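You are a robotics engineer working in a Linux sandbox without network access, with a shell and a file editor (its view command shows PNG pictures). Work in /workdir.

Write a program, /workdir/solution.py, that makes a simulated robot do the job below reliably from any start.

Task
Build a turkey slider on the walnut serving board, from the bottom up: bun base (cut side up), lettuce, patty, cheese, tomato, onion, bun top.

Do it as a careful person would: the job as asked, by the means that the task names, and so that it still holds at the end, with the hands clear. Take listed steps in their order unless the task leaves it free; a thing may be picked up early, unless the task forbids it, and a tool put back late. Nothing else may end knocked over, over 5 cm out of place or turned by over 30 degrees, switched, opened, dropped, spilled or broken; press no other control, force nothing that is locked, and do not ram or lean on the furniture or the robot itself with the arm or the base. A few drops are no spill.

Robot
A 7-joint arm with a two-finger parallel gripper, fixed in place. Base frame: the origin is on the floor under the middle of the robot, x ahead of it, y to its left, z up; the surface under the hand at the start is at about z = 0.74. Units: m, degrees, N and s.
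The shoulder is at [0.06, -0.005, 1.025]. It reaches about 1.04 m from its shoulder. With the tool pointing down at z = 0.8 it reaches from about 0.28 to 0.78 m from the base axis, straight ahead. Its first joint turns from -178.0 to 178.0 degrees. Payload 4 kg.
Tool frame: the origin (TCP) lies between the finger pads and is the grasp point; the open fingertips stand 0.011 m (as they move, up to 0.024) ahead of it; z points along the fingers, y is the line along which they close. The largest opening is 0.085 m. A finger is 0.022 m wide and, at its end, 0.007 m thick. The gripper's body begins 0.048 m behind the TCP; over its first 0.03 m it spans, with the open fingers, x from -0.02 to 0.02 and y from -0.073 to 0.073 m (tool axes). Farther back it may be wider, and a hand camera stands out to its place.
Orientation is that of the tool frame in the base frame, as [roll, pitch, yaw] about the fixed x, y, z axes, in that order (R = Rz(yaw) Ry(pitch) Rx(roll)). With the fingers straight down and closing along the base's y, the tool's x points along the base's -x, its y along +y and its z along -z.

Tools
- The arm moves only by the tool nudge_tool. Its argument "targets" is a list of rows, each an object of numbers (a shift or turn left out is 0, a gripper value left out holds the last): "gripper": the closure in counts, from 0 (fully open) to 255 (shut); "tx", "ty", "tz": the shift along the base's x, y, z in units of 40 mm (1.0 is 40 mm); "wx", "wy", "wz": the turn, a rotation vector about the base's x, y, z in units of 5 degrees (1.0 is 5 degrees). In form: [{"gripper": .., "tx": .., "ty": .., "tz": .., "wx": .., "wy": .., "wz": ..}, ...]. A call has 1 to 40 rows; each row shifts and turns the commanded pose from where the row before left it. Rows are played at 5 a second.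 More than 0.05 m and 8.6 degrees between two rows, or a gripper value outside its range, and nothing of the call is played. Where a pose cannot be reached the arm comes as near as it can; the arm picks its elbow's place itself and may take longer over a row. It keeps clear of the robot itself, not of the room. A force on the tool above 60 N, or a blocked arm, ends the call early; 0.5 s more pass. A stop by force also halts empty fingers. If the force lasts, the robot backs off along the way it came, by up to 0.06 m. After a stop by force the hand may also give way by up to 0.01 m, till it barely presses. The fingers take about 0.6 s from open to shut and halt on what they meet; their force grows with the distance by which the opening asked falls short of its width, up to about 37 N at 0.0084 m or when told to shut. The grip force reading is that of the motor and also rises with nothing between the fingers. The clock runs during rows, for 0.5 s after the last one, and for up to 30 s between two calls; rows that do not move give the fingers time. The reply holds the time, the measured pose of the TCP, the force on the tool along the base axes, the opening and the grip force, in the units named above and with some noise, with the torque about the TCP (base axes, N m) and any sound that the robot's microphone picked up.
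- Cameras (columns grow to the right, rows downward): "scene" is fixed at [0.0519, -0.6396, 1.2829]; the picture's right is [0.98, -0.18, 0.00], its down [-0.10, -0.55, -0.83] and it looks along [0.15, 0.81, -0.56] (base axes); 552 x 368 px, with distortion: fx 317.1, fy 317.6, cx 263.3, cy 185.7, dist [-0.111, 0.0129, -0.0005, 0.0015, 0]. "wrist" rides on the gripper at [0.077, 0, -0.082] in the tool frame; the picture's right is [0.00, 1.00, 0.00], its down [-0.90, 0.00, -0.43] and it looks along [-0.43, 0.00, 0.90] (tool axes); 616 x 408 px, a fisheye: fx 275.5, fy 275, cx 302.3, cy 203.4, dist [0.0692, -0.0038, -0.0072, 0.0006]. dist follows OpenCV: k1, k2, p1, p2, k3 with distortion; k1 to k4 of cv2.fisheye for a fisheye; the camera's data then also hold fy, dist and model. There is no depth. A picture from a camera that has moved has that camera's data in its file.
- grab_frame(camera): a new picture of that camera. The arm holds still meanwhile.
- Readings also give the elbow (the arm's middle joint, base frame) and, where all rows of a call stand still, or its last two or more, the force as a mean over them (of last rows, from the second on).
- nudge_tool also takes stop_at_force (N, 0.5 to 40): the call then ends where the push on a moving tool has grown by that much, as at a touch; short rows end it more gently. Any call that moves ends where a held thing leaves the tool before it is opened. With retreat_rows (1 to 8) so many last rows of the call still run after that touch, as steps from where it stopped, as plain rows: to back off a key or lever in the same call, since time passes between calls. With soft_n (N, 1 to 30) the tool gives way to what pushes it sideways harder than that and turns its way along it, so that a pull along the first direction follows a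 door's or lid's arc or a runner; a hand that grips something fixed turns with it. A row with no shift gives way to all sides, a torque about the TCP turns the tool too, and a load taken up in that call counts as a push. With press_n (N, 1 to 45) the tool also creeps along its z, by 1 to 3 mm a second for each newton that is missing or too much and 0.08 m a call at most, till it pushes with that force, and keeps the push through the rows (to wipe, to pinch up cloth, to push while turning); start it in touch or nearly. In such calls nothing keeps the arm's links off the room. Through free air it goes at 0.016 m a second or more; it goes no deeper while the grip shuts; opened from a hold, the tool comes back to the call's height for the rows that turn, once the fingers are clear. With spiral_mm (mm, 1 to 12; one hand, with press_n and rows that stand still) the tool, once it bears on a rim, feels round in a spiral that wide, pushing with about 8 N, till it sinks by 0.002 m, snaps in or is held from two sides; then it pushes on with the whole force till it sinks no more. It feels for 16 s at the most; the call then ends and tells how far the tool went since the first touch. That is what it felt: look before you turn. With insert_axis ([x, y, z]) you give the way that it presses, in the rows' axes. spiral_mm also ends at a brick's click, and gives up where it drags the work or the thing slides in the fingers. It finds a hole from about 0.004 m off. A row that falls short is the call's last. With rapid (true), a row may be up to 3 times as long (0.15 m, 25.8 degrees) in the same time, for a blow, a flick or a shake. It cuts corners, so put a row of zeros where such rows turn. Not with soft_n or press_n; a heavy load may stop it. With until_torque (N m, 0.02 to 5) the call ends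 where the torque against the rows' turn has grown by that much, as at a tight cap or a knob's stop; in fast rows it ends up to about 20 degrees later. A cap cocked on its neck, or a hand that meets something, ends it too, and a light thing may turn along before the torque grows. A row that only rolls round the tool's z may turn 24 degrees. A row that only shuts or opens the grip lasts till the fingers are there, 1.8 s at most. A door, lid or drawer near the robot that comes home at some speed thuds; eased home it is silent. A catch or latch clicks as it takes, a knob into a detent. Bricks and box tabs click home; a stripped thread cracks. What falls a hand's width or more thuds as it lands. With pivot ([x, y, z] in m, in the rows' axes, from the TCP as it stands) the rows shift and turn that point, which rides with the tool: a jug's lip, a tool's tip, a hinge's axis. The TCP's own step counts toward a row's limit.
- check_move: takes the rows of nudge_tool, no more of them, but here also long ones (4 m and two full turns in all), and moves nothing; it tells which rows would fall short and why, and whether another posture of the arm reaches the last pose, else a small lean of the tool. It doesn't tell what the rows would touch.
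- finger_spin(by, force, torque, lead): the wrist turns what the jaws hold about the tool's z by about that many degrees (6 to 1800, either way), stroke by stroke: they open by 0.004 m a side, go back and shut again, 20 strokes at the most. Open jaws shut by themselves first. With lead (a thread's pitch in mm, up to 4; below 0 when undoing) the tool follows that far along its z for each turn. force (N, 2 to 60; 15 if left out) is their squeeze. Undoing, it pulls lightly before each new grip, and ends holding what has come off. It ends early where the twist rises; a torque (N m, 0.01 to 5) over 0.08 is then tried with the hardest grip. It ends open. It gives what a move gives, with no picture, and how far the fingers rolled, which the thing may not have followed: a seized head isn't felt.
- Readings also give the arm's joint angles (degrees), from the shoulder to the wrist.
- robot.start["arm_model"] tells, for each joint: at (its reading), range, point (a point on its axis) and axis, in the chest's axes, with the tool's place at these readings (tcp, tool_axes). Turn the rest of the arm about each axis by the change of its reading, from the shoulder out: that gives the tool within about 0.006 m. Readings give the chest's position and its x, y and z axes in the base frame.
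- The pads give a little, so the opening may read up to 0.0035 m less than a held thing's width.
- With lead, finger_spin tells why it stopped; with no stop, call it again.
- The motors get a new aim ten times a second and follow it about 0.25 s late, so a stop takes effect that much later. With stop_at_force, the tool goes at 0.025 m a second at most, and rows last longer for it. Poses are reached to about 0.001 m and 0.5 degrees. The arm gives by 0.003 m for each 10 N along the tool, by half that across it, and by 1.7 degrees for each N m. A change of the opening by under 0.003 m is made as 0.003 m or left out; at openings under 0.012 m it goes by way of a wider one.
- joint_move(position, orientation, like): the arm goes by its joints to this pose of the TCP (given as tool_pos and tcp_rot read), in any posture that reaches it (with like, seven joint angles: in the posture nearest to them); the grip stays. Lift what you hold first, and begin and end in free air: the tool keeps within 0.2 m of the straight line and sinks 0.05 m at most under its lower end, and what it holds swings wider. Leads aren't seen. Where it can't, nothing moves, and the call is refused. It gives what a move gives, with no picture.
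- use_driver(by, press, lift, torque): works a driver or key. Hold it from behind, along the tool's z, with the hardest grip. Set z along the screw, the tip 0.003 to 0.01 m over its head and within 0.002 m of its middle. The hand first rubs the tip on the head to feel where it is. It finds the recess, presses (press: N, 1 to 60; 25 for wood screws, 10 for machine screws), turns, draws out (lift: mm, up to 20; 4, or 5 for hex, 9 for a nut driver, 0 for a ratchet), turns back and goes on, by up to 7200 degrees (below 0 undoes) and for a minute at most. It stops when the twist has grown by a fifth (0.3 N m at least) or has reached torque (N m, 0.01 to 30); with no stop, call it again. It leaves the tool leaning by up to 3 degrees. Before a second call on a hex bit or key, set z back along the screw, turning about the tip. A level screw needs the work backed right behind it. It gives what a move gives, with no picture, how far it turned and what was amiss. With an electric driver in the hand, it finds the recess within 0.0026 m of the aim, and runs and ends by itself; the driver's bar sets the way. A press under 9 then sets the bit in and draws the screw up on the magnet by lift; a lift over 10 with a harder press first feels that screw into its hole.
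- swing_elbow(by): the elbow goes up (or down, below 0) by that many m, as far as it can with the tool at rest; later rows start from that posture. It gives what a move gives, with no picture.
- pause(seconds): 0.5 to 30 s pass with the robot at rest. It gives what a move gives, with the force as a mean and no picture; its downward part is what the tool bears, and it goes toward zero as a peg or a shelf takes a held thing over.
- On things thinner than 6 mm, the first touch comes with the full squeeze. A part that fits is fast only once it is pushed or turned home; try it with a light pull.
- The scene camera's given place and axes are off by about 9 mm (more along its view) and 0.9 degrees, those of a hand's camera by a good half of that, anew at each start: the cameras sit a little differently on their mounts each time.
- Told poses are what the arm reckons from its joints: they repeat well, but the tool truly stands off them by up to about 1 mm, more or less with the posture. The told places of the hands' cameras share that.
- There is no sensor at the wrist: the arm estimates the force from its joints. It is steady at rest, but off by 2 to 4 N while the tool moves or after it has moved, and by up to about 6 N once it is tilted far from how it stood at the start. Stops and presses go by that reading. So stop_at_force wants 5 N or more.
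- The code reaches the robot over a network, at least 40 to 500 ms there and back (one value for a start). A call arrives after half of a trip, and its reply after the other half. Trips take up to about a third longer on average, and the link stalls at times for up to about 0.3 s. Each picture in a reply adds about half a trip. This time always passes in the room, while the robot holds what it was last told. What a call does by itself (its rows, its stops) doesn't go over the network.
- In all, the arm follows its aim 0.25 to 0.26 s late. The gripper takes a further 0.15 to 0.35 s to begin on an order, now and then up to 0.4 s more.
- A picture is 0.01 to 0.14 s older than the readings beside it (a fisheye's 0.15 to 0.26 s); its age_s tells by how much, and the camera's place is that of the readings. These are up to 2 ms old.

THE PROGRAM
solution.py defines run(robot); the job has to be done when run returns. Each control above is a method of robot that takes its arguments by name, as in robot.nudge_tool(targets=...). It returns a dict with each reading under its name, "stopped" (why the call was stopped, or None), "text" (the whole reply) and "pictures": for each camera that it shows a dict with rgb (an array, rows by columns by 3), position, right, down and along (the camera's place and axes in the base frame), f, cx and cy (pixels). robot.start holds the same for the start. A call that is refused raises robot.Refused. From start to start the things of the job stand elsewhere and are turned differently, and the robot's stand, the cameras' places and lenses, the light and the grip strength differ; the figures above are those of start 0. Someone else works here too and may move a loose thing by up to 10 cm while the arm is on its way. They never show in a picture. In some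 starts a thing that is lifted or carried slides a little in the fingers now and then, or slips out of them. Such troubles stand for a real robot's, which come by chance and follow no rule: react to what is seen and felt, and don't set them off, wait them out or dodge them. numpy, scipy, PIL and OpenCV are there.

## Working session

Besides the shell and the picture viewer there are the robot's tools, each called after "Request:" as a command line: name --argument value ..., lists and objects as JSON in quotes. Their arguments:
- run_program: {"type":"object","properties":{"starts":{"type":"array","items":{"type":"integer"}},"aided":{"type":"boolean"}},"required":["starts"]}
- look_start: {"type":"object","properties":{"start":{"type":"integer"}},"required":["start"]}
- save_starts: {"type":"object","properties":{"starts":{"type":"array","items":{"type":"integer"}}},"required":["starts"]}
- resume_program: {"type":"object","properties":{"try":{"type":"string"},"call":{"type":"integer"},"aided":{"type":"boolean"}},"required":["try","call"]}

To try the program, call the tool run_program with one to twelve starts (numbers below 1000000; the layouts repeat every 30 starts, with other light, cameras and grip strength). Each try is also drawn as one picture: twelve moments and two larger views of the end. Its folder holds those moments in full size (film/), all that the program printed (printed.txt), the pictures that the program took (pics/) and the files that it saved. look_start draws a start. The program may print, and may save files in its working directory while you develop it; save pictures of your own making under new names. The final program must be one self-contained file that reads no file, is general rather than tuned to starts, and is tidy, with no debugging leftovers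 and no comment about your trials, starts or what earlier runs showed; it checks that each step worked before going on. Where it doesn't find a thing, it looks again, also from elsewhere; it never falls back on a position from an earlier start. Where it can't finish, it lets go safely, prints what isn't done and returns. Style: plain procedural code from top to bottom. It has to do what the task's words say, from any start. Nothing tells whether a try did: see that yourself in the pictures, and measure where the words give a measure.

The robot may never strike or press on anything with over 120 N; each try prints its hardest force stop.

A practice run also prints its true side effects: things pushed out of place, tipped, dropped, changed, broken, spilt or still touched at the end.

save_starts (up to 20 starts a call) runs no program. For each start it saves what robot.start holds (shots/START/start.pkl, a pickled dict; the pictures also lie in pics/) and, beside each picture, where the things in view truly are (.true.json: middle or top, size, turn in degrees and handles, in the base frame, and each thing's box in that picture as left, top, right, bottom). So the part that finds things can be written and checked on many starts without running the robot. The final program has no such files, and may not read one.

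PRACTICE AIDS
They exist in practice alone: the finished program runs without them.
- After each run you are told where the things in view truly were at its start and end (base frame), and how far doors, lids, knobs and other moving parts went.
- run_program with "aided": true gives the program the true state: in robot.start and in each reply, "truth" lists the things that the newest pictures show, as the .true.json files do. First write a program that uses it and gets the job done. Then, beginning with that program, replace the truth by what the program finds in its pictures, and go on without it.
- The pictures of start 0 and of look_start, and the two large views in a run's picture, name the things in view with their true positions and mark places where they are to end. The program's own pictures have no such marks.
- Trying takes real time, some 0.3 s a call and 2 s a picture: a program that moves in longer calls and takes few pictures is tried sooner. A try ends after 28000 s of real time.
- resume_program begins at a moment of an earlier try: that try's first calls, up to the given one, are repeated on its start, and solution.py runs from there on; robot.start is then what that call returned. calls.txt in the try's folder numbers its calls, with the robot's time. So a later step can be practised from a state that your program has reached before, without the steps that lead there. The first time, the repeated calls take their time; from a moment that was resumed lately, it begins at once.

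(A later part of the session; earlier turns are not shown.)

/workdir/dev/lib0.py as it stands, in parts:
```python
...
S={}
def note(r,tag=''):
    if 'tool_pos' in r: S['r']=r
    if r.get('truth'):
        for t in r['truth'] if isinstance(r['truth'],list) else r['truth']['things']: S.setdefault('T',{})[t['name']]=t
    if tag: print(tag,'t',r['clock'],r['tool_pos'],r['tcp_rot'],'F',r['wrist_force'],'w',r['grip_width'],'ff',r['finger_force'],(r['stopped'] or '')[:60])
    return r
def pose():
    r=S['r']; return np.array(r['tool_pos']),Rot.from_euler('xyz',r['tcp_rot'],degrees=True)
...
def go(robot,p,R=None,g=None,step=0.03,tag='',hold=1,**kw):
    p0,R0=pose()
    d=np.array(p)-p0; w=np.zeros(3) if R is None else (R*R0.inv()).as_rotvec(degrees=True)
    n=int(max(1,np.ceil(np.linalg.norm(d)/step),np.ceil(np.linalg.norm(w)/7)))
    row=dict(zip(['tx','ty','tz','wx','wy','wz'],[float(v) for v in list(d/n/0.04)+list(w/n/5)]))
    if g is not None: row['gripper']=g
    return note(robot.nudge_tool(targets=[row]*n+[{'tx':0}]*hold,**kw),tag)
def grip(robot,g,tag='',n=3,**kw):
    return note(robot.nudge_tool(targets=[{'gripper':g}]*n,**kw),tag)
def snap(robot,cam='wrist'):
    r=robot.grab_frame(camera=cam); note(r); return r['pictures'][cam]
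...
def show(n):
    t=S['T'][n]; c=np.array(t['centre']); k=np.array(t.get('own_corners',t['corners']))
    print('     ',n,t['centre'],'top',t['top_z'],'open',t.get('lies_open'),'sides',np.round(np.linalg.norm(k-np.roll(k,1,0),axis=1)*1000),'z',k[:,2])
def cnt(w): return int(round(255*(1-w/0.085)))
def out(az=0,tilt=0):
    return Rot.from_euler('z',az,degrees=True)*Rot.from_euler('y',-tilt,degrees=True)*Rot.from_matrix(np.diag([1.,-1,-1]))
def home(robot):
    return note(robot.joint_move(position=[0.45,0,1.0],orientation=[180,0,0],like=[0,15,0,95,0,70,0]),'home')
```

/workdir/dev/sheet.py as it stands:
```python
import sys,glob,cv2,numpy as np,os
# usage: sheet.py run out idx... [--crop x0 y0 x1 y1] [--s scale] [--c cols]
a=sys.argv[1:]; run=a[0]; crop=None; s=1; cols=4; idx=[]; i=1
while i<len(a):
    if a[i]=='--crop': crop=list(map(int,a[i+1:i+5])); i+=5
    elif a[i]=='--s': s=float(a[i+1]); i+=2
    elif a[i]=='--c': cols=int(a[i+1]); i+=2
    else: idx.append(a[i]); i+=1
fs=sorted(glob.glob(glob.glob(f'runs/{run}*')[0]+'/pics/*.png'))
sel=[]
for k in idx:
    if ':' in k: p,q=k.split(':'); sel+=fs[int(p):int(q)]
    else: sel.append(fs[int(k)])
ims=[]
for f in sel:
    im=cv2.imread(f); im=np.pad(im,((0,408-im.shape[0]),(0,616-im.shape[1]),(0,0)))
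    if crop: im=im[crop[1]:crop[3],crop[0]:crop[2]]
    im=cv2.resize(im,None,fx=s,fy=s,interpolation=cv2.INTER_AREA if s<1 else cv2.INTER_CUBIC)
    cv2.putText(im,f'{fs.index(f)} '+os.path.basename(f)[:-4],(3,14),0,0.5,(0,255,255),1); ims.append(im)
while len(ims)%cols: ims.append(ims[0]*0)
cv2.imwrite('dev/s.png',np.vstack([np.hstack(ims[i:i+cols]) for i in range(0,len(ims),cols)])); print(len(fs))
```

```bash
cd /workdir; cut -c1-135 runs/011_start10/log.txt; for s in 7 12 25; do echo $s; grep -E "^(pinch|grip)" runs/011_start$s/log.txt | cut -c1-150; tail -7 runs/011_start$s/log.txt; done
```

```text
start t 0.0 [0.4386, 0.3213, 0.984] [180.0, 0.0, -179.9] F [0.0, 0.0, 0.0] w 0.0853 ff 0.1 
home t 7.6 [0.4497, -0.0001, 1.0003] [-179.9, 0.1, -0.1] F [-2.3, -1.0, 1.2] w 0.0853 ff 0.1 
ITEM bun base
down t 14.7 [0.3876, 0.2219, 0.7632] [-179.9, -0.2, 34.2] F [-0.8, 1.5, 0.9] w 0.0772 ff 0.1 
grip t 16.8 [0.3876, 0.2219, 0.7634] [-179.8, -0.2, 34.2] F [-0.9, 1.4, 1.4] w 0.0524 ff 0.6 
lift t 18.8 [0.3874, 0.2214, 0.8493] [179.7, 0.0, 34.2] F [2.2, -0.8, -0.5] w 0.0524 ff 0.7 
      bun base [0.387, 0.221, 0.832] top 0.841 open None sides [45. 38. 45. 38.] z [0.835 0.831 0.834 0.832]
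over t 21.9 [0.505, 0.0635, 0.8499] [-179.8, 0.3, 7.9] F [1.0, -0.7, 1.6] w 0.0524 ff 0.6 
      bun base [0.505, 0.064, 0.832] top 0.842 open None sides [45. 39. 45. 38.] z [0.832 0.834 0.833 0.835]
set t 26.0 [0.5045, 0.063, 0.7798] [179.9, -0.1, 8.3] F [1.3, 0.6, 2.0] w 0.0524 ff 0.2 
      bun base [0.504, 0.063, 0.765] top 0.773 open None sides [45. 38. 45. 39.] z [0.766 0.767 0.766 0.767]
open t 27.9 [0.5045, 0.063, 0.7798] [179.9, -0.1, 8.3] F [1.1, 0.4, 1.3] w 0.0752 ff 0.0 
      bun base [0.504, 0.063, 0.765] top 0.773 open None sides [42. 41. 41. 41.] z [0.766 0.766 0.766 0.766]
ITEM lettuce leaf
touch t 39.4 [0.564, 0.4227, 0.773] [179.8, -0.1, 71.5] F [0.4, -0.7, 0.4] w 0.0291 ff 0.1 stopped in row 14: the force on the tool cha
pre t 42.8 [0.5472, 0.3764, 0.7775] [-179.8, 0.0, 71.5] F [1.2, 0.3, -0.9] w 0.0291 ff 0.1 
pinch t 47.0 [0.5468, 0.3763, 0.8267] [180.0, 0.0, 71.4] F [0.1, 2.3, 0.7] w 0.0027 ff 12.2 
lift t 48.1 [0.5468, 0.3759, 0.8497] [180.0, 0.0, 71.3] F [0.0, 0.7, 2.6] w 0.0027 ff 12.8 
      lettuce leaf [0.547, 0.375, 0.824] top 0.84 open 0.45 sides [17. 55. 14. 55.] z [0.817 0.816 0.817 0.815]
over t 52.4 [0.5058, 0.0628, 0.8497] [-179.8, -0.1, 8.3] F [0.6, 0.1, 1.2] w 0.0027 ff 12.5 
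      lettuce leaf [0.505, 0.063, 0.824] top 0.84 open 0.45 sides [18. 55. 15. 55.] z [0.819 0.816 0.82  0.813]
set t 56.7 [0.5052, 0.063, 0.8006] [-179.8, 0.5, 8.4] F [0.8, 0.5, 1.9] w 0.0027 ff 12.2 
      lettuce leaf [0.504, 0.063, 0.778] top 0.791 open 0.58 sides [23. 56. 19. 54.] z [0.773 0.773 0.773 0.773]
open t 58.6 [0.5053, 0.063, 0.8008] [-179.8, 0.5, 8.4] F [0.9, 0.5, 1.5] w 0.034 ff 0.2 
      lettuce leaf [0.504, 0.063, 0.777] top 0.788 open 0.89 sides [36. 56. 36. 56.] z [0.773 0.773 0.773 0.773]
ITEM fried turkey patty
down t 68.0 [0.3643, -0.1747, 0.7628] [-179.8, 0.1, -29.9] F [1.0, 1.4, 0.0] w 0.0728 ff 0.0 
grip t 69.7 [0.3643, -0.1746, 0.7631] [-179.8, 0.1, -29.9] F [0.9, 1.5, 0.9] w 0.052 ff 3.5 
lift t 71.7 [0.3625, -0.1741, 0.8498] [-179.8, 0.1, -29.9] F [0.7, 0.5, -1.3] w 0.0516 ff 2.6 
      fried turkey patty [0.361, -0.173, 0.833] top 0.841 open None sides [33. 45. 34. 46.] z [0.833 0.834 0.834 0.832]
over t 75.6 [0.5051, 0.0626, 0.8502] [179.6, 0.1, 8.0] F [0.0, 0.2, -0.3] w 0.0516 ff 3.1 
      fried turkey patty [0.503, 0.062, 0.833] top 0.842 open None sides [45. 32. 45. 34.] z [0.832 0.833 0.834 0.834]
set t 79.4 [0.5055, 0.0632, 0.7988] [-179.8, 0.0, 8.0] F [-0.2, 1.9, 0.6] w 0.0516 ff 3.1 
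      fried turkey patty [0.503, 0.063, 0.783] top 0.79 open None sides [45. 33. 46. 33.] z [0.781 0.782 0.783 0.783]
open t 81.3 [0.5055, 0.0633, 0.7989] [179.7, 0.1, 8.0] F [0.1, 2.4, 0.0] w 0.0708 ff 0.1 
      fried turkey patty [0.504, 0.062, 0.782] top 0.789 open None sides [36. 40. 39. 44.] z [0.781 0.783 0.782 0.781]
ITEM cheese slice
touch t 91.7 [0.5512, -0.2449, 0.7729] [179.9, 0.0, 4.0] F [-0.3, 0.6, 5.0] w 0.0296 ff 0.0 stopped in row 11: the force on the tool ch
pre t 95.1 [0.5009, -0.2488, 0.7769] [179.7, -0.1, 4.2] F [0.4, 1.7, 0.1] w 0.0296 ff 0.1 
pinch t 99.2 [0.5009, -0.2482, 0.8281] [179.8, 0.1, 4.3] F [1.9, -0.3, -0.3] w 0.008 ff 0.0 stopped in row 12: the held thing left the 
lift t 100.2 [0.5011, -0.2479, 0.8501] [179.8, 0.2, 4.3] F [-0.4, -0.4, 0.0] w 0.008 ff 0.0 
      cheese slice [0.481, -0.25, 0.751] top 0.754 open 1.0 sides [53. 52. 53. 54.] z [0.75 0.75 0.75 0.75]
over t 104.5 [0.5043, 0.0622, 0.8499] [180.0, -0.2, 7.9] F [1.1, -1.3, 2.4] w 0.008 ff 0.1 
      cheese slice [0.481, -0.25, 0.751] top 0.754 open 1.0 sides [53. 52. 53. 54.] z [0.75 0.75 0.75 0.75]
set t 108.3 [0.5044, 0.0632, 0.8181] [-179.9, 0.2, 8.4] F [1.0, -0.7, 1.5] w 0.008 ff 0.0 
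      cheese slice [0.481, -0.25, 0.751] top 0.754 open 1.0 sides [53. 52. 53. 54.] z [0.75 0.75 0.75 0.75]
open t 110.2 [0.5045, 0.0632, 0.8183] [-179.9, 0.2, 8.4] F [1.1, -0.6, 1.6] w 0.034 ff 0.1 
      cheese slice [0.481, -0.25, 0.751] top 0.754 open 1.0 sides [53. 52. 53. 54.] z [0.75 0.75 0.75 0.75]
ITEM tomato slice
down t 118.7 [0.6583, 0.2165, 0.7721] [179.9, 0.0, 19.9] F [-0.6, 0.6, 1.8] w 0.07 ff 0.1 
grip t 120.4 [0.6584, 0.2165, 0.7725] [179.9, 0.0, 19.9] F [-0.4, 0.6, 2.8] w 0.0484 ff 2.4 
lift t 122.6 [0.6577, 0.2153, 0.8513] [-179.6, -0.2, 19.9] F [0.3, -0.6, 0.8] w 0.0484 ff 2.0 
      tomato slice [0.658, 0.215, 0.829] top 0.835 open None sides [39. 34. 38. 34.] z [0.827 0.827 0.827 0.829]
over t 126.0 [0.5052, 0.0636, 0.8517] [179.8, 0.2, 8.0] F [1.4, 0.4, 0.4] w 0.0484 ff 1.3 
      tomato slice [0.505, 0.064, 0.829] top 0.835 open None sides [39. 34. 38. 34.] z [0.828 0.83  0.827 0.83 ]
set t 129.6 [0.5049, 0.0639, 0.8159] [179.7, 0.2, 8.0] F [-0.2, -0.2, -0.4] w 0.0484 ff 1.6 
      tomato slice [0.505, 0.064, 0.794] top 0.8 open None sides [39. 34. 38. 34.] z [0.792 0.795 0.792 0.793]
open t 131.4 [0.505, 0.0638, 0.8161] [179.8, 0.2, 8.0] F [-0.2, 0.0, -0.3] w 0.0672 ff 0.1 
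      tomato slice [0.505, 0.064, 0.794] top 0.798 open None sides [36. 36. 36. 36.] z [0.792 0.794 0.792 0.793]
ITEM red onion slice
down t 141.8 [0.7378, -0.3089, 0.7652] [179.9, -8.9, -24.4] F [0.5, 1.6, 1.4] w 0.0643 ff 0.1 
grip t 143.4 [0.7378, -0.3089, 0.7656] [179.9, -8.9, -24.4] F [0.7, 1.4, 2.5] w 0.044 ff 2.7 
lift t 145.7 [0.7378, -0.3092, 0.8608] [179.9, -8.9, -24.4] F [-0.6, -1.3, 0.1] w 0.0436 ff 0.6 
      red onion slice [0.742, -0.311, 0.836] top 0.842 open None sides [31. 35. 31. 35.] z [0.837 0.835 0.837 0.836]
over t 151.4 [0.5008, 0.0635, 0.8613] [179.9, -9.1, 7.7] F [1.6, 1.7, 0.4] w 0.0436 ff 0.8 
      red onion slice [0.505, 0.064, 0.837] top 0.843 open None sides [33. 33. 33. 33.] z [0.837 0.837 0.837 0.837]
set t 154.9 [0.5015, 0.0625, 0.8274] [180.0, -9.1, 8.1] F [0.7, 0.0, -0.2] w 0.0436 ff 1.3 
      red onion slice [0.506, 0.063, 0.803] top 0.809 open None sides [36. 31. 35. 31.] z [0.802 0.803 0.802 0.804]
open t 156.8 [0.5017, 0.0626, 0.8276] [180.0, -8.6, 8.1] F [0.8, 0.9, 0.1] w 0.0636 ff 0.1 
      red onion slice [0.505, 0.063, 0.802] top 0.806 open None sides [33. 33. 33. 34.] z [0.801 0.802 0.802 0.802]
ITEM bun top
down t 165.5 [0.6892, 0.071, 0.7622] [-179.9, 0.0, 6.2] F [1.3, 0.1, -1.6] w 0.0775 ff 0.0 
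grip t 167.2 [0.6892, 0.071, 0.7624] [-179.9, 0.0, 6.2] F [1.3, 0.2, -1.1] w 0.0528 ff 0.6 
lift t 169.6 [0.6894, 0.0711, 0.8691] [-179.9, -0.1, 6.7] F [-1.2, 0.4, 1.3] w 0.0528 ff 0.1 
      bun top [0.69, 0.071, 0.858] top 0.874 open None sides [47. 37. 47. 36.] z [0.855 0.854 0.854 0.854]
over t 172.7 [0.5053, 0.0628, 0.8677] [-179.9, 0.1, 7.7] F [-0.1, 0.5, -1.4] w 0.0528 ff 0.5 
      bun top [0.506, 0.063, 0.856] top 0.873 open None sides [47. 36. 47. 36.] z [0.853 0.853 0.853 0.853]
set t 176.5 [0.5049, 0.0628, 0.832] [-179.9, 0.1, 8.2] F [-0.5, -0.3, -2.3] w 0.0528 ff 0.1 
      bun top [0.505, 0.063, 0.821] top 0.837 open None sides [46. 38. 46. 39.] z [0.818 0.815 0.818 0.815]
open t 178.3 [0.5049, 0.0627, 0.8321] [-179.9, 0.1, 8.2] F [-0.5, -0.1, -2.0] w 0.076 ff 0.1 
      bun top [0.505, 0.063, 0.817] top 0.833 open None sides [42. 40. 44. 42.] z [0.811 0.813 0.811 0.812]
      bun base [0.504, 0.063, 0.765] top 0.773 open None sides [42. 42. 42. 42.] z [0.767 0.767 0.767 0.767]
      lettuce leaf [0.504, 0.063, 0.775] top 0.78 open 1.0 sides [49. 54. 48. 55.] z [0.779 0.779 0.776 0.78 ]
      fried turkey patty [0.504, 0.062, 0.781] top 0.789 open None sides [36. 40. 39. 44.] z [0.78  0.782 0.781 0.781]
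      cheese slice [0.481, -0.25, 0.751] top 0.754 open 1.0 sides [53. 52. 53. 54.] z [0.75 0.75 0.75 0.75]
      tomato slice [0.505, 0.064, 0.793] top 0.798 open None sides [36. 36. 36. 36.] z [0.793 0.793 0.793 0.793]
      red onion slice [0.505, 0.063, 0.802] top 0.805 open None sides [34. 34. 33. 33.] z [0.801 0.801 0.802 0.802]
      bun top [0.505, 0.063, 0.817] top 0.833 open None sides [42. 40. 44. 42.] z [0.811 0.813 0.811 0.812]
7
grip t 16.6 [0.3701, 0.3253, 0.7629] [179.8, 0.2, 46.1] F [0.2, 1.3, 1.4] w 0.0525 ff 1.1 
over t 21.7 [0.4696, 0.1329, 0.8497] [179.8, 0.1, 18.0] F [-0.4, 0.5, 0.0] w 0.0525 ff 0.3 
      bun base [0.47, 0.133, 0.832] top 0.842 open None sides [47. 35. 47. 35.] z [0.832 0.834 0.832 0.834]
set t 25.7 [0.4699, 0.133, 0.7801] [-179.9, -0.1, 18.1] F [1.3, 0.4, -0.5] w 0.0525 ff 0.0 
      bun base [0.471, 0.133, 0.765] top 0.773 open None sides [46. 36. 47. 37.] z [0.767 0.767 0.767 0.767]
open t 27.4 [0.47, 0.133, 0.7802] [179.9, 0.1, 18.0] F [-0.1, 0.6, 0.0] w 0.0755 ff 0.0 
      bun base [0.471, 0.133, 0.765] top 0.773 open None sides [42. 41. 42. 42.] z [0.767 0.767 0.767 0.767]
ITEM lettuce leaf
12
grip t 17.3 [0.6499, 0.1189, 0.7724] [-179.8, 0.2, 11.5] F [1.4, 0.7, 0.7] w 0.0525 ff 0.8 
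pinch t 47.9 [0.5973, 0.2602, 0.8273] [-180.0, 0.1, 66.8] F [-0.8, -0.8, 1.5] w 0.003 ff 4.9 
grip t 71.6 [0.4229, -0.1962, 0.7722] [179.8, -0.3, -28.1] F [0.1, -0.9, 2.0] w 0.0514 ff 2.0 
pinch t 103.4 [0.5199, -0.3431, 0.8285] [-179.9, -0.2, -71.2] F [0.8, 0.2, 0.8] w 0.0041 ff 4.5 
grip t 129.0 [0.5691, 0.1886, 0.7738] [-179.6, 0.3, 20.7] F [1.1, -1.0, 2.5] w 0.0485 ff 2.4 
grip t 151.9 [0.5919, -0.2147, 0.7748] [-180.0, -0.2, -22.4] F [0.2, -0.4, 2.6] w 0.0444 ff 4.8 
grip t 174.5 [0.8598, -0.3185, 0.7647] [-179.9, -33.8, -22.1] F [0.4, 1.7, 0.5] w 0.0529 ff 0.3 
      bun base [0.676, -0.071, 0.765] top 0.773 open None sides [42. 42. 42. 42.] z [0.767 0.767 0.767 0.767]
      lettuce leaf [0.676, -0.046, 0.767] top 0.776 open 0.79 sides [37. 55. 36. 55.] z [0.757 0.757 0.774 0.774]
      fried turkey patty [0.415, -0.199, 0.747] top 0.755 open None sides [39. 45. 36. 40.] z [0.748 0.747 0.747 0.748]
      cheese slice [0.68, -0.036, 0.779] top 0.787 open 0.92 sides [50. 53. 46. 54.] z [0.781 0.783 0.766 0.766]
      tomato slice [0.678, -0.014, 0.761] top 0.766 open None sides [36. 36. 36. 36.] z [0.762 0.762 0.763 0.761]
      red onion slice [0.678, -0.061, 0.778] top 0.782 open None sides [33. 34. 34. 34.] z [0.778 0.778 0.778 0.778]
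      bun top [0.672, -0.056, 0.796] top 0.813 open None sides [39. 42. 40. 47.] z [0.79  0.791 0.789 0.793]
25
grip t 16.7 [0.4707, 0.0228, 0.7621] [-179.8, -0.2, 3.3] F [0.0, 0.2, 0.5] w 0.0523 ff 0.2 
pinch t 46.3 [0.535, 0.3637, 0.8275] [-179.8, 0.0, -5.3] F [-1.1, 0.6, -0.8] w 0.0024 ff 20.0 
grip t 69.7 [0.5102, -0.146, 0.7722] [-179.9, 0.0, -18.0] F [-0.9, 1.8, 1.9] w 0.0521 ff 3.2 
pinch t 100.5 [0.5254, -0.2748, 0.8266] [179.9, -0.2, 12.9] F [-0.8, 0.0, 0.4] w 0.0041 ff 9.5 
grip t 125.7 [0.6646, 0.4213, 0.7743] [-179.8, -7.4, 35.0] F [-1.5, -0.2, 2.2] w 0.0485 ff 2.3 
grip t 148.7 [0.6033, -0.1253, 0.7734] [179.6, 0.1, -13.0] F [0.8, 1.6, 2.1] w 0.0444 ff 2.0 
grip t 170.7 [0.741, -0.1845, 0.7632] [179.9, -1.0, -15.3] F [1.4, 2.2, 2.1] w 0.0535 ff 0.6 
      bun base [0.676, 0.058, 0.765] top 0.772 open None sides [42. 43. 42. 41.] z [0.767 0.767 0.767 0.767]
      lettuce leaf [0.675, 0.058, 0.774] top 0.778 open 1.0 sides [52. 55. 49. 55.] z [0.775 0.778 0.774 0.777]
      fried turkey patty [0.677, 0.058, 0.781] top 0.789 open None sides [36. 39. 40. 45.] z [0.78  0.782 0.781 0.781]
      cheese slice [0.623, -0.065, 0.743] top 0.748 open 1.0 sides [53. 50. 53. 51.] z [0.741 0.741 0.741 0.741]
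      tomato slice [0.676, 0.06, 0.793] top 0.798 open None sides [36. 36. 37. 36.] z [0.793 0.793 0.793 0.793]
      red onion slice [0.676, 0.059, 0.802] top 0.805 open None sides [34. 33. 34. 33.] z [0.801 0.801 0.802 0.802]
      bun top [0.675, 0.058, 0.817] top 0.833 open None sides [43. 42. 42. 40.] z [0.814 0.813 0.813 0.812]
```

```bash
cd /workdir; sed -n 3,38p runs/011_start12/log.txt | cut -c1-150; echo; grep -A12 "ITEM cheese" runs/011_start12/log.txt | cut -c1-150;  echo; grep -A8 "ITEM cheese" runs/011_start25/log.txt | cut -c1-170; python3 dev/sheet.py 011_start12 4:20 --crop 150 90 460 340 --c 6 --s 0.8
```

```text
ITEM bun base
down t 15.6 [0.65, 0.1193, 0.7721] [-179.8, 0.2, 11.5] F [1.6, 0.7, 0.3] w 0.0773 ff 0.0 
grip t 17.3 [0.6499, 0.1189, 0.7724] [-179.8, 0.2, 11.5] F [1.4, 0.7, 0.7] w 0.0525 ff 0.8 
lift t 19.4 [0.6501, 0.1193, 0.8507] [179.7, 0.0, 11.5] F [-0.3, -0.3, 0.6] w 0.0525 ff 0.6 
      bun base [0.65, 0.12, 0.833] top 0.842 open None sides [46. 39. 45. 38.] z [0.834 0.835 0.834 0.835]
over t 22.4 [0.6781, -0.0563, 0.8485] [-179.8, -0.1, -4.9] F [0.3, -1.8, -0.2] w 0.0525 ff 0.8 
      bun base [0.678, -0.056, 0.831] top 0.841 open None sides [38. 45. 38. 44.] z [0.833 0.832 0.833 0.832]
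set t 26.7 [0.6782, -0.0565, 0.7801] [179.5, 0.0, -5.4] F [0.0, -0.1, 2.4] w 0.0525 ff 0.3 
      bun base [0.678, -0.056, 0.765] top 0.773 open None sides [38. 45. 38. 44.] z [0.767 0.766 0.767 0.766]
open t 28.7 [0.6782, -0.0565, 0.7803] [179.5, 0.0, -5.4] F [-0.1, -0.1, 1.9] w 0.0751 ff 0.1 
      bun base [0.678, -0.056, 0.765] top 0.773 open None sides [44. 40. 43. 40.] z [0.767 0.766 0.767 0.766]
ITEM lettuce leaf
touch t 40.3 [0.6175, 0.3056, 0.7735] [-179.8, 0.1, 66.8] F [-0.9, -0.3, 0.2] w 0.0296 ff 0.1 stopped in row 12: the force on the tool changed by as m
pre t 43.8 [0.5972, 0.2603, 0.7783] [-179.9, 0.1, 66.8] F [0.5, -0.1, 0.5] w 0.0296 ff 0.1 
pinch t 47.9 [0.5973, 0.2602, 0.8273] [-180.0, 0.1, 66.8] F [-0.8, -0.8, 1.5] w 0.003 ff 4.9 
lift t 49.1 [0.5974, 0.2603, 0.8506] [-180.0, 0.1, 66.7] F [0.4, -0.8, 1.9] w 0.003 ff 4.5 
      lettuce leaf [0.597, 0.26, 0.824] top 0.84 open 0.44 sides [17. 55. 13. 56.] z [0.816 0.816 0.817 0.814]
over t 53.6 [0.6768, -0.057, 0.8501] [179.8, -0.2, -5.1] F [-0.4, -0.9, -0.4] w 0.0033 ff 5.0 
      lettuce leaf [0.676, -0.056, 0.824] top 0.839 open 0.41 sides [17. 55. 17. 54.] z [0.818 0.815 0.819 0.813]
set t 58.2 [0.678, -0.0554, 0.801] [179.7, -0.2, -5.5] F [-1.1, 0.1, 1.1] w 0.0033 ff 5.2 
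      lettuce leaf [0.677, -0.055, 0.778] top 0.79 open 0.56 sides [24. 55. 22. 53.] z [0.773 0.773 0.773 0.774]
open t 60.5 [0.678, -0.0554, 0.801] [179.7, -0.2, -5.5] F [-1.1, 0.1, 0.8] w 0.034 ff 0.1 
      lettuce leaf [0.675, -0.06, 0.777] top 0.788 open 0.81 sides [36. 56. 35. 54.] z [0.773 0.772 0.773 0.774]
ITEM fried turkey patty
down t 69.9 [0.4228, -0.1962, 0.7719] [-179.9, 0.1, -28.1] F [-0.3, -1.1, 1.1] w 0.0733 ff 0.1 
grip t 71.6 [0.4229, -0.1962, 0.7722] [179.8, -0.3, -28.1] F [0.1, -0.9, 2.0] w 0.0514 ff 2.0 
lift t 73.8 [0.4232, -0.1952, 0.8504] [179.7, 0.3, -28.7] F [1.2, -0.1, 0.0] w 0.0511 ff 0.0 
      fried turkey patty [0.415, -0.199, 0.747] top 0.755 open None sides [39. 45. 36. 40.] z [0.748 0.747 0.747 0.748]
over t 78.1 [0.6783, -0.0557, 0.8501] [-179.9, 0.1, -5.2] F [0.4, -0.2, 1.4] w 0.0507 ff 0.1 
      fried turkey patty [0.415, -0.199, 0.747] top 0.755 open None sides [39. 45. 36. 40.] z [0.748 0.747 0.747 0.748]
set t 82.3 [0.6775, -0.0565, 0.7982] [-179.8, 0.1, -5.2] F [-0.2, -1.1, 1.3] w 0.0507 ff 0.0 
      fried turkey patty [0.415, -0.199, 0.747] top 0.755 open None sides [39. 45. 36. 40.] z [0.748 0.747 0.747 0.748]
open t 84.3 [0.6775, -0.056, 0.7986] [179.7, -0.2, -5.2] F [0.2, -0.3, 1.2] w 0.0707 ff 0.0 
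      fried turkey patty [0.415, -0.199, 0.747] top 0.755 open None sides [39. 45. 36. 40.] z [0.748 0.747 0.747 0.748]
ITEM cheese slice
touch t 95.6 [0.5362, -0.3903, 0.7738] [-179.9, -0.1, -71.6] F [-0.7, -2.2, 0.7] w 0.0292 ff 0.1 stopped in row 12: the force on the tool changed by a

ITEM cheese slice
touch t 95.6 [0.5362, -0.3903, 0.7738] [-179.9, -0.1, -71.6] F [-0.7, -2.2, 0.7] w 0.0292 ff 0.1 stopped in row 12: the force on the tool changed by a
pre t 99.1 [0.5203, -0.3436, 0.778] [-180.0, 0.0, -71.7] F [-0.6, -0.6, 1.7] w 0.0292 ff 0.0 
pinch t 103.4 [0.5199, -0.3431, 0.8285] [-179.9, -0.2, -71.2] F [0.8, 0.2, 0.8] w 0.0041 ff 4.5 
lift t 104.5 [0.52, -0.3431, 0.8498] [-179.9, 0.2, -71.8] F [1.4, -0.8, 1.7] w 0.0041 ff 4.6 
      cheese slice [0.52, -0.342, 0.818] top 0.831 open 0.6 sides [34. 53. 31. 53.] z [0.812 0.808 0.811 0.806]
over t 107.6 [0.6134, -0.1737, 0.8494] [179.7, 0.1, -32.4] F [-0.2, -0.8, 1.0] w 0.0081 ff 0.1 stopped in row 11: the held thing left the tool; the co
      cheese slice [0.598, -0.2, 0.758] top 0.767 open 0.99 sides [49. 53. 46. 54.] z [0.758 0.758 0.75  0.75 ]
set t 116.0 [0.6779, -0.0561, 0.8186] [179.9, -0.2, -5.0] F [-0.5, -0.5, 0.6] w 0.0081 ff 0.0 
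      cheese slice [0.598, -0.2, 0.758] top 0.767 open 0.99 sides [49. 53. 46. 54.] z [0.758 0.758 0.75  0.75 ]
open t 118.3 [0.6778, -0.0562, 0.8181] [179.9, -0.1, -5.0] F [-0.6, -0.4, 0.5] w 0.034 ff 0.0 
      cheese slice [0.598, -0.2, 0.758] top 0.767 open 0.99 sides [49. 53. 46. 54.] z [0.758 0.758 0.75  0.75 ]
ITEM tomato slice

ITEM cheese slice
touch t 92.9 [0.575, -0.2625, 0.7726] [179.8, 0.3, 12.9] F [-0.8, 0.9, 1.9] w 0.0293 ff 0.1 stopped in row 14: the force on the tool changed by as much 
pre t 96.6 [0.5261, -0.2739, 0.7774] [-179.9, 0.1, 12.9] F [0.9, 2.6, 1.2] w 0.0293 ff 0.1 
pinch t 100.5 [0.5254, -0.2748, 0.8266] [179.9, -0.2, 12.9] F [-0.8, 0.0, 0.4] w 0.0041 ff 9.5 
lift t 101.5 [0.5268, -0.2731, 0.8507] [179.9, 0.2, 12.8] F [-0.6, 0.9, 1.7] w 0.0041 ff 9.9 
      cheese slice [0.527, -0.273, 0.821] top 0.834 open 0.65 sides [54. 32. 54. 34.] z [0.816 0.81  0.814 0.81 ]
over t 105.2 [0.6349, -0.034, 0.8494] [179.8, 0.3, 7.7] F [-0.9, 0.5, 2.7] w 0.0079 ff 0.1 stopped in row 14: the held thing left the tool; the command
      cheese slice [0.623, -0.065, 0.743] top 0.748 open 1.0 sides [53. 50. 53. 51.] z [0.741 0.741 0.741 0.741]
set t 112.2 [0.6762, 0.0573, 0.8149] [-179.7, -0.1, 5.4] F [-0.1, 0.7, 0.3] w 0.0079 ff 0.1 
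45
```

View /workdir/dev/s.png

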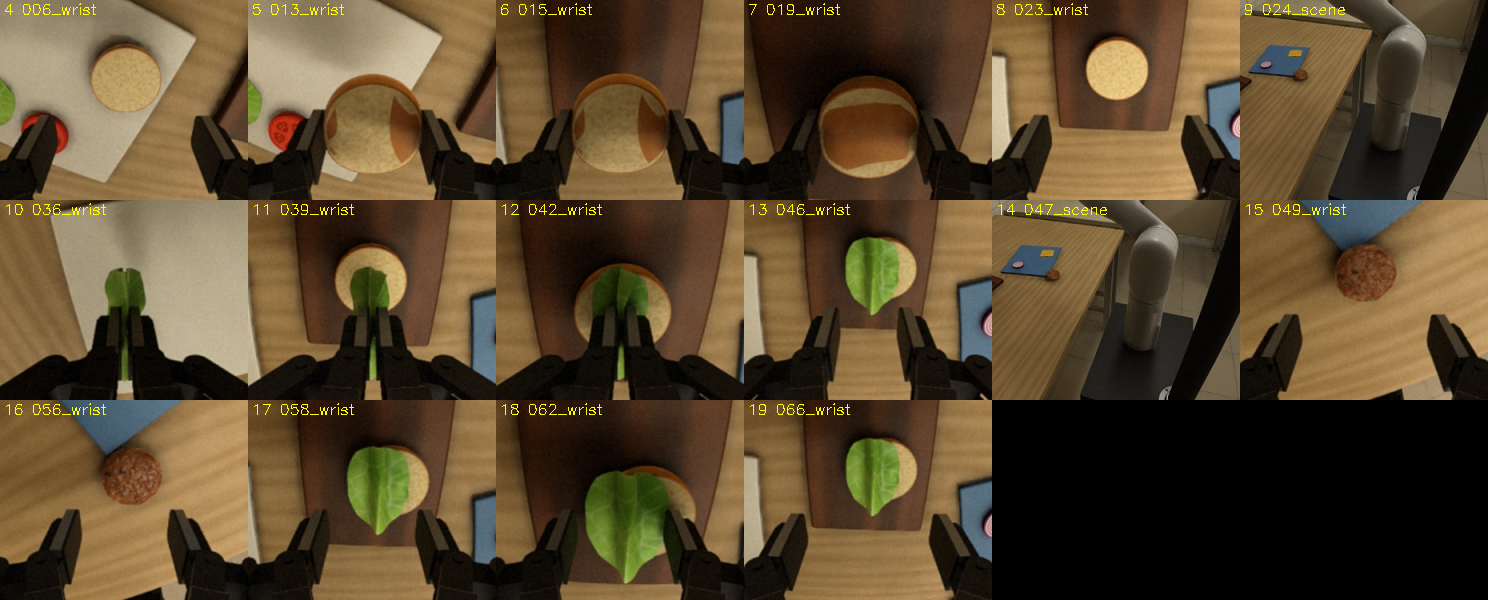

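```bash
cd /workdir; cat dev/lib0.py > solution.py; cat >> solution.py <<'E'
def run(robot):
    f=open('log.txt','w'); 
    global print
    print=lambda *a: (f.write(' '.join(map(str,a))+'\n'),f.flush())
    note(robot.start,'start')
    key=round(robot.start['tool_pos'][1],2)
    wl,wc,crush={0.32:(0.005,0.007,1),0.07:(0.002,0.003,0),-0.09:(0.0,0.0,0)}[key]
    home(robot); snap(robot); snap(robot,'scene')
    def azi(c): return np.degrees(np.arctan2(c[1],c[0]-0.06))
    hi=0.85
    for name,H,w1 in (('lettuce leaf',0.0015,wl),('cheese slice',0.002,wc)):
        print('ITEM',name,w1)
        t=S['T'][name]; c=np.array(t['centre'])
        k=np.array(t['own_corners']); e=k[1]-k[0]
        az=(np.degrees(np.arctan2(e[1],e[0]))+45)%90-45; R=out(az); w=0.029
        q=c[:2]+0.05*np.array([np.cos(np.radians(az)),np.sin(np.radians(az))])
        go(robot,[*q,hi],R,g=cnt(w)); go(robot,[*q,0.778],R,step=0.015)
        r=go(robot,[*q,0.765],R,step=0.0007,tag='touch',stop_at_force=5); z=r['tool_pos'][2]
        go(robot,[*q,z+0.012],R); go(robot,[*c[:2],z+0.012],R); go(robot,[*c[:2],z+0.005],R,tag='pre'); 
        d=(z+H-0.002-pose()[0][2])/0.04
        note(robot.nudge_tool(targets=[{'tz':d/4}]*4+[{'gripper':cnt(w1)}]+[{'tz':0.05}]*2+[{'tz':0.25}]*2),'pinch')
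        for i in range(8): note(robot.pause(seconds=1),'wait')
        snap(robot); show(name)
        for i in range(3):
            go(robot,[c[0],c[1]+0.04,z+0.03],R,step=0.02,tag='mv');go(robot,[c[0],c[1],z+0.03],R,step=0.02,tag='mv')
        go(robot,[*c[:2],z+0.006],R,step=0.004); grip(robot,cnt(0.014),'open'); go(robot,[*c[:2],hi],R,step=0.01); snap(robot); show(name)
    if crush:
      for name,D,z in (('bun base',0.0592,0.74),('tomato slice',0.0514,0.749),('fried turkey patty',0.055,0.74)):
        c=np.array(S['T'][name]['centre']); R=out(azi(c)); p=np.array([c[0],c[1],z+0.003+0.024])
        go(robot,p+[0,0,0.09],R,g=cnt(D+0.02)); go(robot,p,R,step=0.01); print(name)
        for d in (3,6,9,12,15,18,24,50): grip(robot,cnt(D-d/1000),f'd{d}')
        snap(robot); grip(robot,cnt(D+0.02)); go(robot,p+[0,0,0.06],R); robot.pause(seconds=3); snap(robot); show(name)
E
```

```text
(no output)
```

Request:
run_program --starts '[10,12,25]' --aided true

```text
start 10: the program ran to its end; ended at 189 s after 100 calls; force stops 0; side effects: none; picture: runs/012_start10/film.png
truly, at the start (base frame, m): bun base middle [0.387, 0.222, 0.749]; lettuce leaf middle [0.547, 0.376, 0.75], its own corners [[0.532, 0.411, 0.751], [0.514, 0.358, 0.751], [0.562, 0.342, 0.751], [0.581, 0.394, 0.751]], 100% lying open; fried turkey patty middle [0.363, -0.174, 0.747]; cheese slice middle [0.501, -0.248, 0.75], its own corners [[0.472, -0.223, 0.75], [0.476, -0.277, 0.75], [0.53, -0.273, 0.75], [0.526, -0.218, 0.75]], 100% lying open; tomato slice middle [0.658, 0.216, 0.753]; red onion slice middle [0.741, -0.31, 0.744]; bun top middle [0.689, 0.071, 0.752]; walnut serving board middle [0.505, 0.063, 0.748], turned -39.0 degrees; prep board middle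 [0.584, 0.319, 0.744], turned -99.0 degrees
truly, at the end (base frame, m): bun base middle [0.388, 0.217, 0.749]; fried turkey patty middle [0.365, -0.174, 0.748]; cheese slice middle [0.5, -0.248, 0.752], its own corners [[0.471, -0.226, 0.75], [0.476, -0.275, 0.75], [0.53, -0.27, 0.75], [0.524, -0.22, 0.75]], 99% lying open; tomato slice middle [0.649, 0.259, 0.754]; red onion slice middle [0.741, -0.31, 0.744]; bun top middle [0.689, 0.071, 0.752]; walnut serving board middle [0.505, 0.063, 0.748], turned -39.0 degrees; prep board middle [0.553, -0.201, 0.744], turned -93.0 degrees

start 12: the program ran to its end; ended at 101 s after 55 calls; force stops 0; side effects: none; picture: runs/012_start12/film.png
truly, at the start (base frame, m): bun base middle [0.65, 0.119, 0.758]; lettuce leaf middle [0.597, 0.26, 0.75], its own corners [[0.585, 0.297, 0.751], [0.563, 0.246, 0.751], [0.608, 0.225, 0.751], [0.632, 0.275, 0.751]], 100% lying open; fried turkey patty middle [0.423, -0.196, 0.752]; cheese slice middle [0.52, -0.343, 0.75], its own corners [[0.486, -0.326, 0.75], [0.503, -0.377, 0.75], [0.554, -0.361, 0.75], [0.538, -0.309, 0.75]], 100% lying open; tomato slice middle [0.568, 0.189, 0.753]; red onion slice middle [0.591, -0.215, 0.753]; bun top middle [0.871, -0.323, 0.752]; walnut serving board middle [0.678, -0.056, 0.748], turned -7.0 degrees; prep board middle [0.628, 0.201, 0.744], turned -104.0 degrees
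truly, at the end (base frame, m): bun base middle [0.65, 0.119, 0.758]; lettuce leaf middle [0.597, 0.261, 0.752], its own corners [[0.582, 0.293, 0.75], [0.566, 0.249, 0.75], [0.611, 0.229, 0.752], [0.63, 0.273, 0.75]], 100% lying open; fried turkey patty middle [0.423, -0.196, 0.752]; cheese slice middle [0.52, -0.342, 0.753], its own corners [[0.487, -0.327, 0.75], [0.503, -0.374, 0.75], [0.554, -0.357, 0.75], [0.538, -0.31, 0.75]], 100% lying open; tomato slice middle [0.568, 0.189, 0.754]; red onion slice middle [0.591, -0.215, 0.753]; bun top middle [0.871, -0.323, 0.752]; walnut serving board middle [0.678, -0.056, 0.748], turned -7.0 degrees; prep board middle [0.561, -0.286, 0.744], turned -80.0 degrees

start 25: the program ran to its end; ended at 107 s after 55 calls; force stops 0; side effects: none; picture: runs/012_start25/film.png
truly, at the start (base frame, m): bun base middle [0.47, 0.023, 0.749]; lettuce leaf middle [0.535, 0.364, 0.75], its own corners [[0.512, 0.395, 0.751], [0.507, 0.339, 0.751], [0.556, 0.333, 0.751], [0.564, 0.389, 0.751]], 100% lying open; fried turkey patty middle [0.511, -0.146, 0.756]; cheese slice middle [0.526, -0.274, 0.75], its own corners [[0.494, -0.254, 0.75], [0.506, -0.306, 0.75], [0.559, -0.294, 0.75], [0.547, -0.241, 0.75]], 100% lying open; tomato slice middle [0.666, 0.422, 0.753]; red onion slice middle [0.603, -0.125, 0.753]; bun top middle [0.741, -0.184, 0.752]; walnut serving board middle [0.676, 0.058, 0.748], turned -77.0 degrees; prep board middle [0.572, -0.22, 0.744], turned -85.0 degrees
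truly, at the end (base frame, m): bun base middle [0.47, 0.023, 0.749]; lettuce leaf middle [0.535, 0.364, 0.752], its own corners [[0.511, 0.391, 0.75], [0.508, 0.343, 0.75], [0.558, 0.339, 0.75], [0.562, 0.386, 0.75]], 96% lying open; fried turkey patty middle [0.512, -0.147, 0.756]; cheese slice middle [0.527, -0.275, 0.75], its own corners [[0.494, -0.255, 0.75], [0.507, -0.307, 0.75], [0.56, -0.295, 0.75], [0.547, -0.242, 0.75]], 100% lying open; tomato slice middle [0.667, 0.423, 0.753]; red onion slice middle [0.604, -0.125, 0.753]; bun top middle [0.741, -0.184, 0.752]; walnut serving board middle [0.676, 0.058, 0.748], turned -77.0 degrees; prep board middle [0.572, -0.22, 0.744], turned -85.0 degrees
```

```bash
cd /workdir; for s in 10 12 25; do echo; echo == $s; sed -E 's/ t ([0-9.]+) \[.*\] w / /' runs/012_start$s/log.txt | tail -n +3 | cut -c1-110 | tr '\n' '|'; done; python3 dev/sheet.py 012_start10 4:14 --crop 150 90 460 340 --c 5 --s 0.8
```

```text
== 10
ITEM lettuce leaf 0.005|touch 0.0296 ff 0.4 stopped in row 14: the force on the tool changed by as much |pre 0.0296 ff 0.0 |pinch 0.0052 ff 0.1 |wait 0.0052 ff 0.0 |wait 0.0052 ff 0.1 |wait 0.0052 ff 0.1 |wait 0.0052 ff 0.2 |wait 0.0052 ff 0.1 |wait 0.0052 ff 0.1 |wait 0.0052 ff 0.1 |wait 0.0052 ff 0.1 |      lettuce leaf [0.544, 0.376, 0.752] top 0.759 open 0.97 sides [52. 48. 49. 47.] z [0.75  0.75  0.752 0.75|mv 0.0052 ff 0.0 |mv 0.0052 ff 0.0 |mv 0.0052 ff 0.1 |mv 0.0052 ff 0.0 |mv 0.0052 ff 0.0 |mv 0.0052 ff 0.1 |open 0.014 ff 0.0 |      lettuce leaf [0.545, 0.377, 0.752] top 0.759 open 0.98 sides [52. 48. 49. 47.] z [0.75  0.75  0.752 0.75|ITEM cheese slice 0.007|touch 0.0291 ff 0.1 stopped in row 12: the force on the tool changed by as much |pre 0.0291 ff 0.1 |pinch 0.0044 ff 2.5 |wait 0.0044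 ff 2.1 |wait 0.0044 ff 2.7 |wait 0.0044 ff 2.1 |wait 0.0044 ff 2.0 |wait 0.0044 ff 2.0 |wait 0.0044 ff 2.1 |wait 0.0044 ff 2.2 |wait 0.0044 ff 2.0 |      cheese slice [0.5, -0.247, 0.766] top 0.779 open 0.57 sides [54. 32. 52. 30.] z [0.759 0.755 0.757 0.755|mv 0.0044 ff 2.2 |mv 0.0044 ff 2.9 |mv 0.0044 ff 2.5 |mv 0.0044 ff 2.2 |mv 0.0044 ff 1.5 |mv 0.0044 ff 2.7 |open 0.0144 ff 0.0 |      cheese slice [0.5, -0.248, 0.752] top 0.759 open 0.99 sides [53. 49. 54. 50.] z [0.75 0.75 0.75 0.75]|bun base|d3 0.0568 ff 0.7 |d6 0.052 ff 0.6 |d9 0.0492 ff 0.9 |d12 0.0464 ff 1.2 |d15 0.044 ff 1.2 |d18 0.04 ff 1.1 |d24 0.0335 ff 1.7 |d50 0.0072 ff 6.6 |      bun base [0.388, 0.217, 0.749] top 0.758 open None sides [51. 28. 54. 24.] z [0.75  0.752 0.752 0.752]|tomato slice|d3 0.0488 ff 0.5 |d6 0.0448 ff 4.1 |d9 0.0413 ff 5.8 |d12 0.04 ff 5.1 |d15 0.0376 ff 6.1 |d18 0.0352 ff 6.0 |d24 0.0272 ff 0.1 stopped in row 2: the held thing left the tool; the commande|d50 0.0 ff 25.6 |      tomato slice [0.649, 0.259, 0.754] top 0.759 open None sides [37. 36. 39. 35.] z [0.752 0.755 0.751 0.75|fried turkey patty|d3 0.0528 ff 2.5 |d6 0.0592 ff 0.5 |d9 0.0476 ff 10.6 |d12 0.0452 ff 13.9 |d15 0.0436 ff 16.0 |d18 0.0408 ff 19.9 |d24 0.036 ff 28.4 |d50 0.034 ff 28.8 |      fried turkey patty [0.365, -0.174, 0.748] top 0.758 open None sides [33. 48. 30. 50.] z [0.748 0.748 0.7|
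== 12
ITEM lettuce leaf 0.002|touch 0.0289 ff 0.0 stopped in row 12: the force on the tool changed by as much |pre 0.0289 ff 0.2 |pinch 0.003 ff 4.2 |wait 0.003 ff 3.5 |wait 0.003 ff 4.3 |wait 0.003 ff 4.3 |wait 0.003 ff 4.1 |wait 0.003 ff 4.2 |wait 0.003 ff 4.0 |wait 0.003 ff 4.0 |wait 0.003 ff 4.0 |      lettuce leaf [0.596, 0.26, 0.765] top 0.78 open 0.62 sides [52. 28. 48. 36.] z [0.757 0.758 0.763 0.757]|mv 0.003 ff 3.6 |mv 0.003 ff 4.1 |mv 0.003 ff 4.5 |mv 0.003 ff 3.9 |mv 0.003 ff 3.9 |mv 0.003 ff 4.4 |open 0.0141 ff 0.1 |      lettuce leaf [0.597, 0.261, 0.752] top 0.759 open 1.0 sides [52. 47. 49. 48.] z [0.75  0.75  0.752 0.75 |ITEM cheese slice 0.003|touch 0.0289 ff 0.1 stopped in row 12: the force on the tool changed by as much |pre 0.0289 ff 0.1 |pinch 0.0033 ff 9.4 |wait 0.0033 ff 10.2 |wait 0.0033 ff 9.6 |wait 0.0033 ff 9.7 |wait 0.0033 ff 9.5 |wait 0.0033 ff 9.6 |wait 0.0033 ff 9.8 |wait 0.0033 ff 9.5 |wait 0.0033 ff 9.2 |      cheese slice [0.52, -0.343, 0.765] top 0.778 open 0.57 sides [54. 34. 51. 28.] z [0.756 0.756 0.755 0.75|mv 0.0033 ff 9.3 |mv 0.0033 ff 9.9 |mv 0.0033 ff 9.7 |mv 0.0033 ff 9.6 |mv 0.0033 ff 9.7 |mv 0.0033 ff 9.4 |open 0.0144 ff 0.1 |      cheese slice [0.52, -0.342, 0.753] top 0.76 open 1.0 sides [54. 50. 54. 50.] z [0.75 0.75 0.75 0.75]|
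== 25
ITEM lettuce leaf 0.0|touch 0.0293 ff 0.1 stopped in row 14: the force on the tool changed by as much |pre 0.0293 ff 0.0 |pinch 0.0024 ff 17.9 |wait 0.0024 ff 17.7 |wait 0.0024 ff 18.0 |wait 0.0024 ff 18.6 |wait 0.0024 ff 17.8 |wait 0.0024 ff 18.2 |wait 0.0024 ff 18.6 |wait 0.0024 ff 17.5 |wait 0.0024 ff 18.3 |      lettuce leaf [0.535, 0.364, 0.764] top 0.78 open 0.63 sides [51. 29. 49. 28.] z [0.756 0.758 0.756 0.757|mv 0.0024 ff 18.5 |mv 0.0024 ff 17.7 |mv 0.0024 ff 18.2 |mv 0.0024 ff 18.4 |mv 0.0024 ff 17.9 |mv 0.0024 ff 18.0 |open 0.0144 ff 0.0 |      lettuce leaf [0.535, 0.364, 0.752] top 0.759 open 0.96 sides [51. 48. 50. 47.] z [0.75 0.75 0.75 0.75]|ITEM cheese slice 0.0|touch 0.0295 ff 0.1 stopped in row 14: the force on the tool changed by as much |pre 0.0295 ff 0.1 |pinch 0.0 ff 0.0 |wait 0.0 ff 0.0 |wait 0.0 ff 0.0 |wait 0.0 ff 0.1 |wait 0.0 ff 0.1 |wait 0.0 ff 0.0 |wait 0.0 ff 0.1 |wait 0.0 ff 0.0 |wait 0.0 ff 0.1 |      cheese slice [0.527, -0.275, 0.75] top 0.75 open 1.0 sides [55. 54. 54. 55.] z [0.75 0.75 0.75 0.75]|mv 0.0 ff 0.0 |mv 0.0 ff 0.2 |mv 0.0 ff 0.1 |mv 0.0 ff 0.0 |mv 0.0 ff 0.0 |mv 0.0 ff 0.1 |open 0.0139 ff 0.2 |      cheese slice [0.527, -0.275, 0.75] top 0.75 open 1.0 sides [55. 54. 54. 55.] z [0.75 0.75 0.75 0.75]|14
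```

View /workdir/dev/s.png

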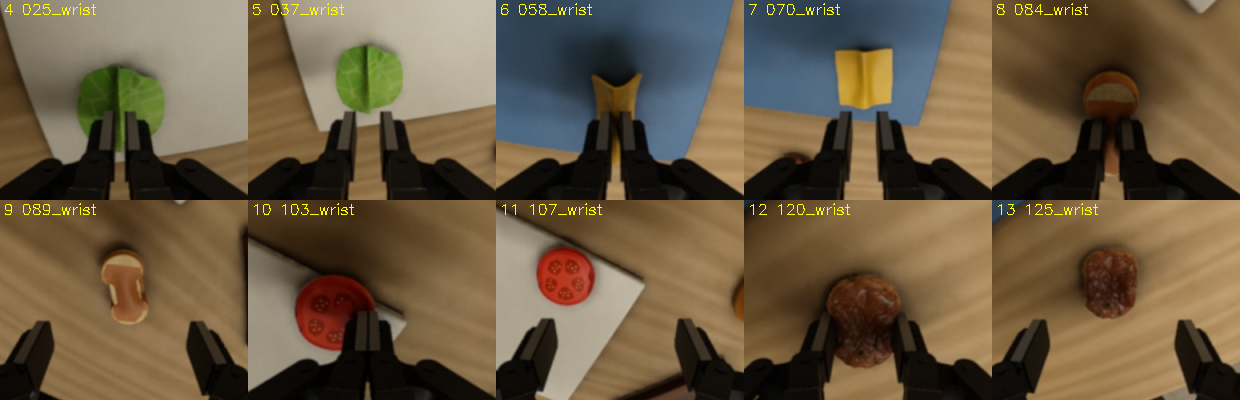

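```bash
cd /workdir; cat > dev/collect.py <<'E'
import numpy as np, cv2, pickle
from scipy.spatial.transform import Rotation as Rot
S={}
def note(r):
    if 'tool_pos' in r: S['r']=r
    if r.get('truth'):
        for t in r['truth']: S.setdefault('T',{})[t['name']+(str(t['centre'][1]>S.get('mid',0.1)) if 'prep' in t['name'] else '')]=t
    return r
def pose():
    r=S['r']; return np.array(r['tool_pos']),Rot.from_euler('xyz',r['tcp_rot'],degrees=True)
def go(robot,p,R,step=0.04):
    p0,R0=pose()
    d=np.array(p)-p0; w=(R*R0.inv()).as_rotvec(degrees=True)
    n=int(max(1,np.ceil(np.linalg.norm(d)/step),np.ceil(np.linalg.norm(w)/8)))
    row=dict(zip(['tx','ty','tz','wx','wy','wz'],[float(v) for v in list(d/n/0.04)+list(w/n/5)]))
    r=note(robot.nudge_tool(targets=[row]*n+[{'tx':0}]))
    if r['stopped']: S['log'].append((list(p),r['stopped']))
def out(az=0,tilt=0):
    return Rot.from_euler('z',az,degrees=True)*Rot.from_euler('y',-tilt,degrees=True)*Rot.from_matrix(np.diag([1.,-1,-1]))
def run(robot):
    S['log']=[]; note(robot.start); D=[]
    def snap(tag):
        r=note(robot.grab_frame(camera='wrist')); D.append(dict(tag=tag,pic=r['pictures']['wrist'],truth=r['truth'],pos=pose()[0],R=pose()[1].as_matrix(),joints=S['r']['joint angles']))
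    note(robot.joint_move(position=[0.40,-0.22,1.0],orientation=[180,-10,-50],like=[30,15,0,95,0,70,0]))
    for x,y,az in ((0.40,-0.22,-50),(0.42,0.08,10),(0.40,0.36,70),(0.60,0.36,-15),(0.62,0.08,-60),(0.62,-0.22,20)):
        go(robot,[x,y,1.0],out(az,10)); snap('survey')
    S['chk']=robot.check_move(targets=[{'tx':3},{'tx':3},{'tx':3}])
    go(robot,[0.55,0,0.9],out())
    for name in ('bun base','lettuce leaf','tomato slice','walnut serving board','fried turkey patty','red onion slice','cheese slice','bun top'):
        c=np.array(S['T'][name]['centre']); az=np.degrees(np.arctan2(c[1],c[0]-0.06)); rr=np.hypot(c[0]-0.06,c[1])
        tilt=np.degrees(np.arcsin(max(0,rr-0.68)/0.31)); R=out(az,tilt); M=R.as_matrix(); f=np.array([np.cos(np.radians(az)),np.sin(np.radians(az)),0])
        p=c+[0,0,0.0]-M[:,2]*0.09
        if 'corners' in S['T'][name] and 'lies_open' not in S['T'][name]:
            for s in (-1,1):
                go(robot,p-0.06*f+s*0.075*M[:,1]+[0,0,0.01],R); snap(name)
        else: go(robot,p-0.06*f+[0,0,0.01],R); snap(name)
        go(robot,p,R); snap(name)
        go(robot,[min(p[0],0.62),p[1],0.88],R)
    pickle.dump(dict(D=D,T=S['T'],log=S['log'],chk=S['chk']),open('data.pkl','wb'))
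E
cp dev/collect.py solution.py
```

```text
(no output)
```

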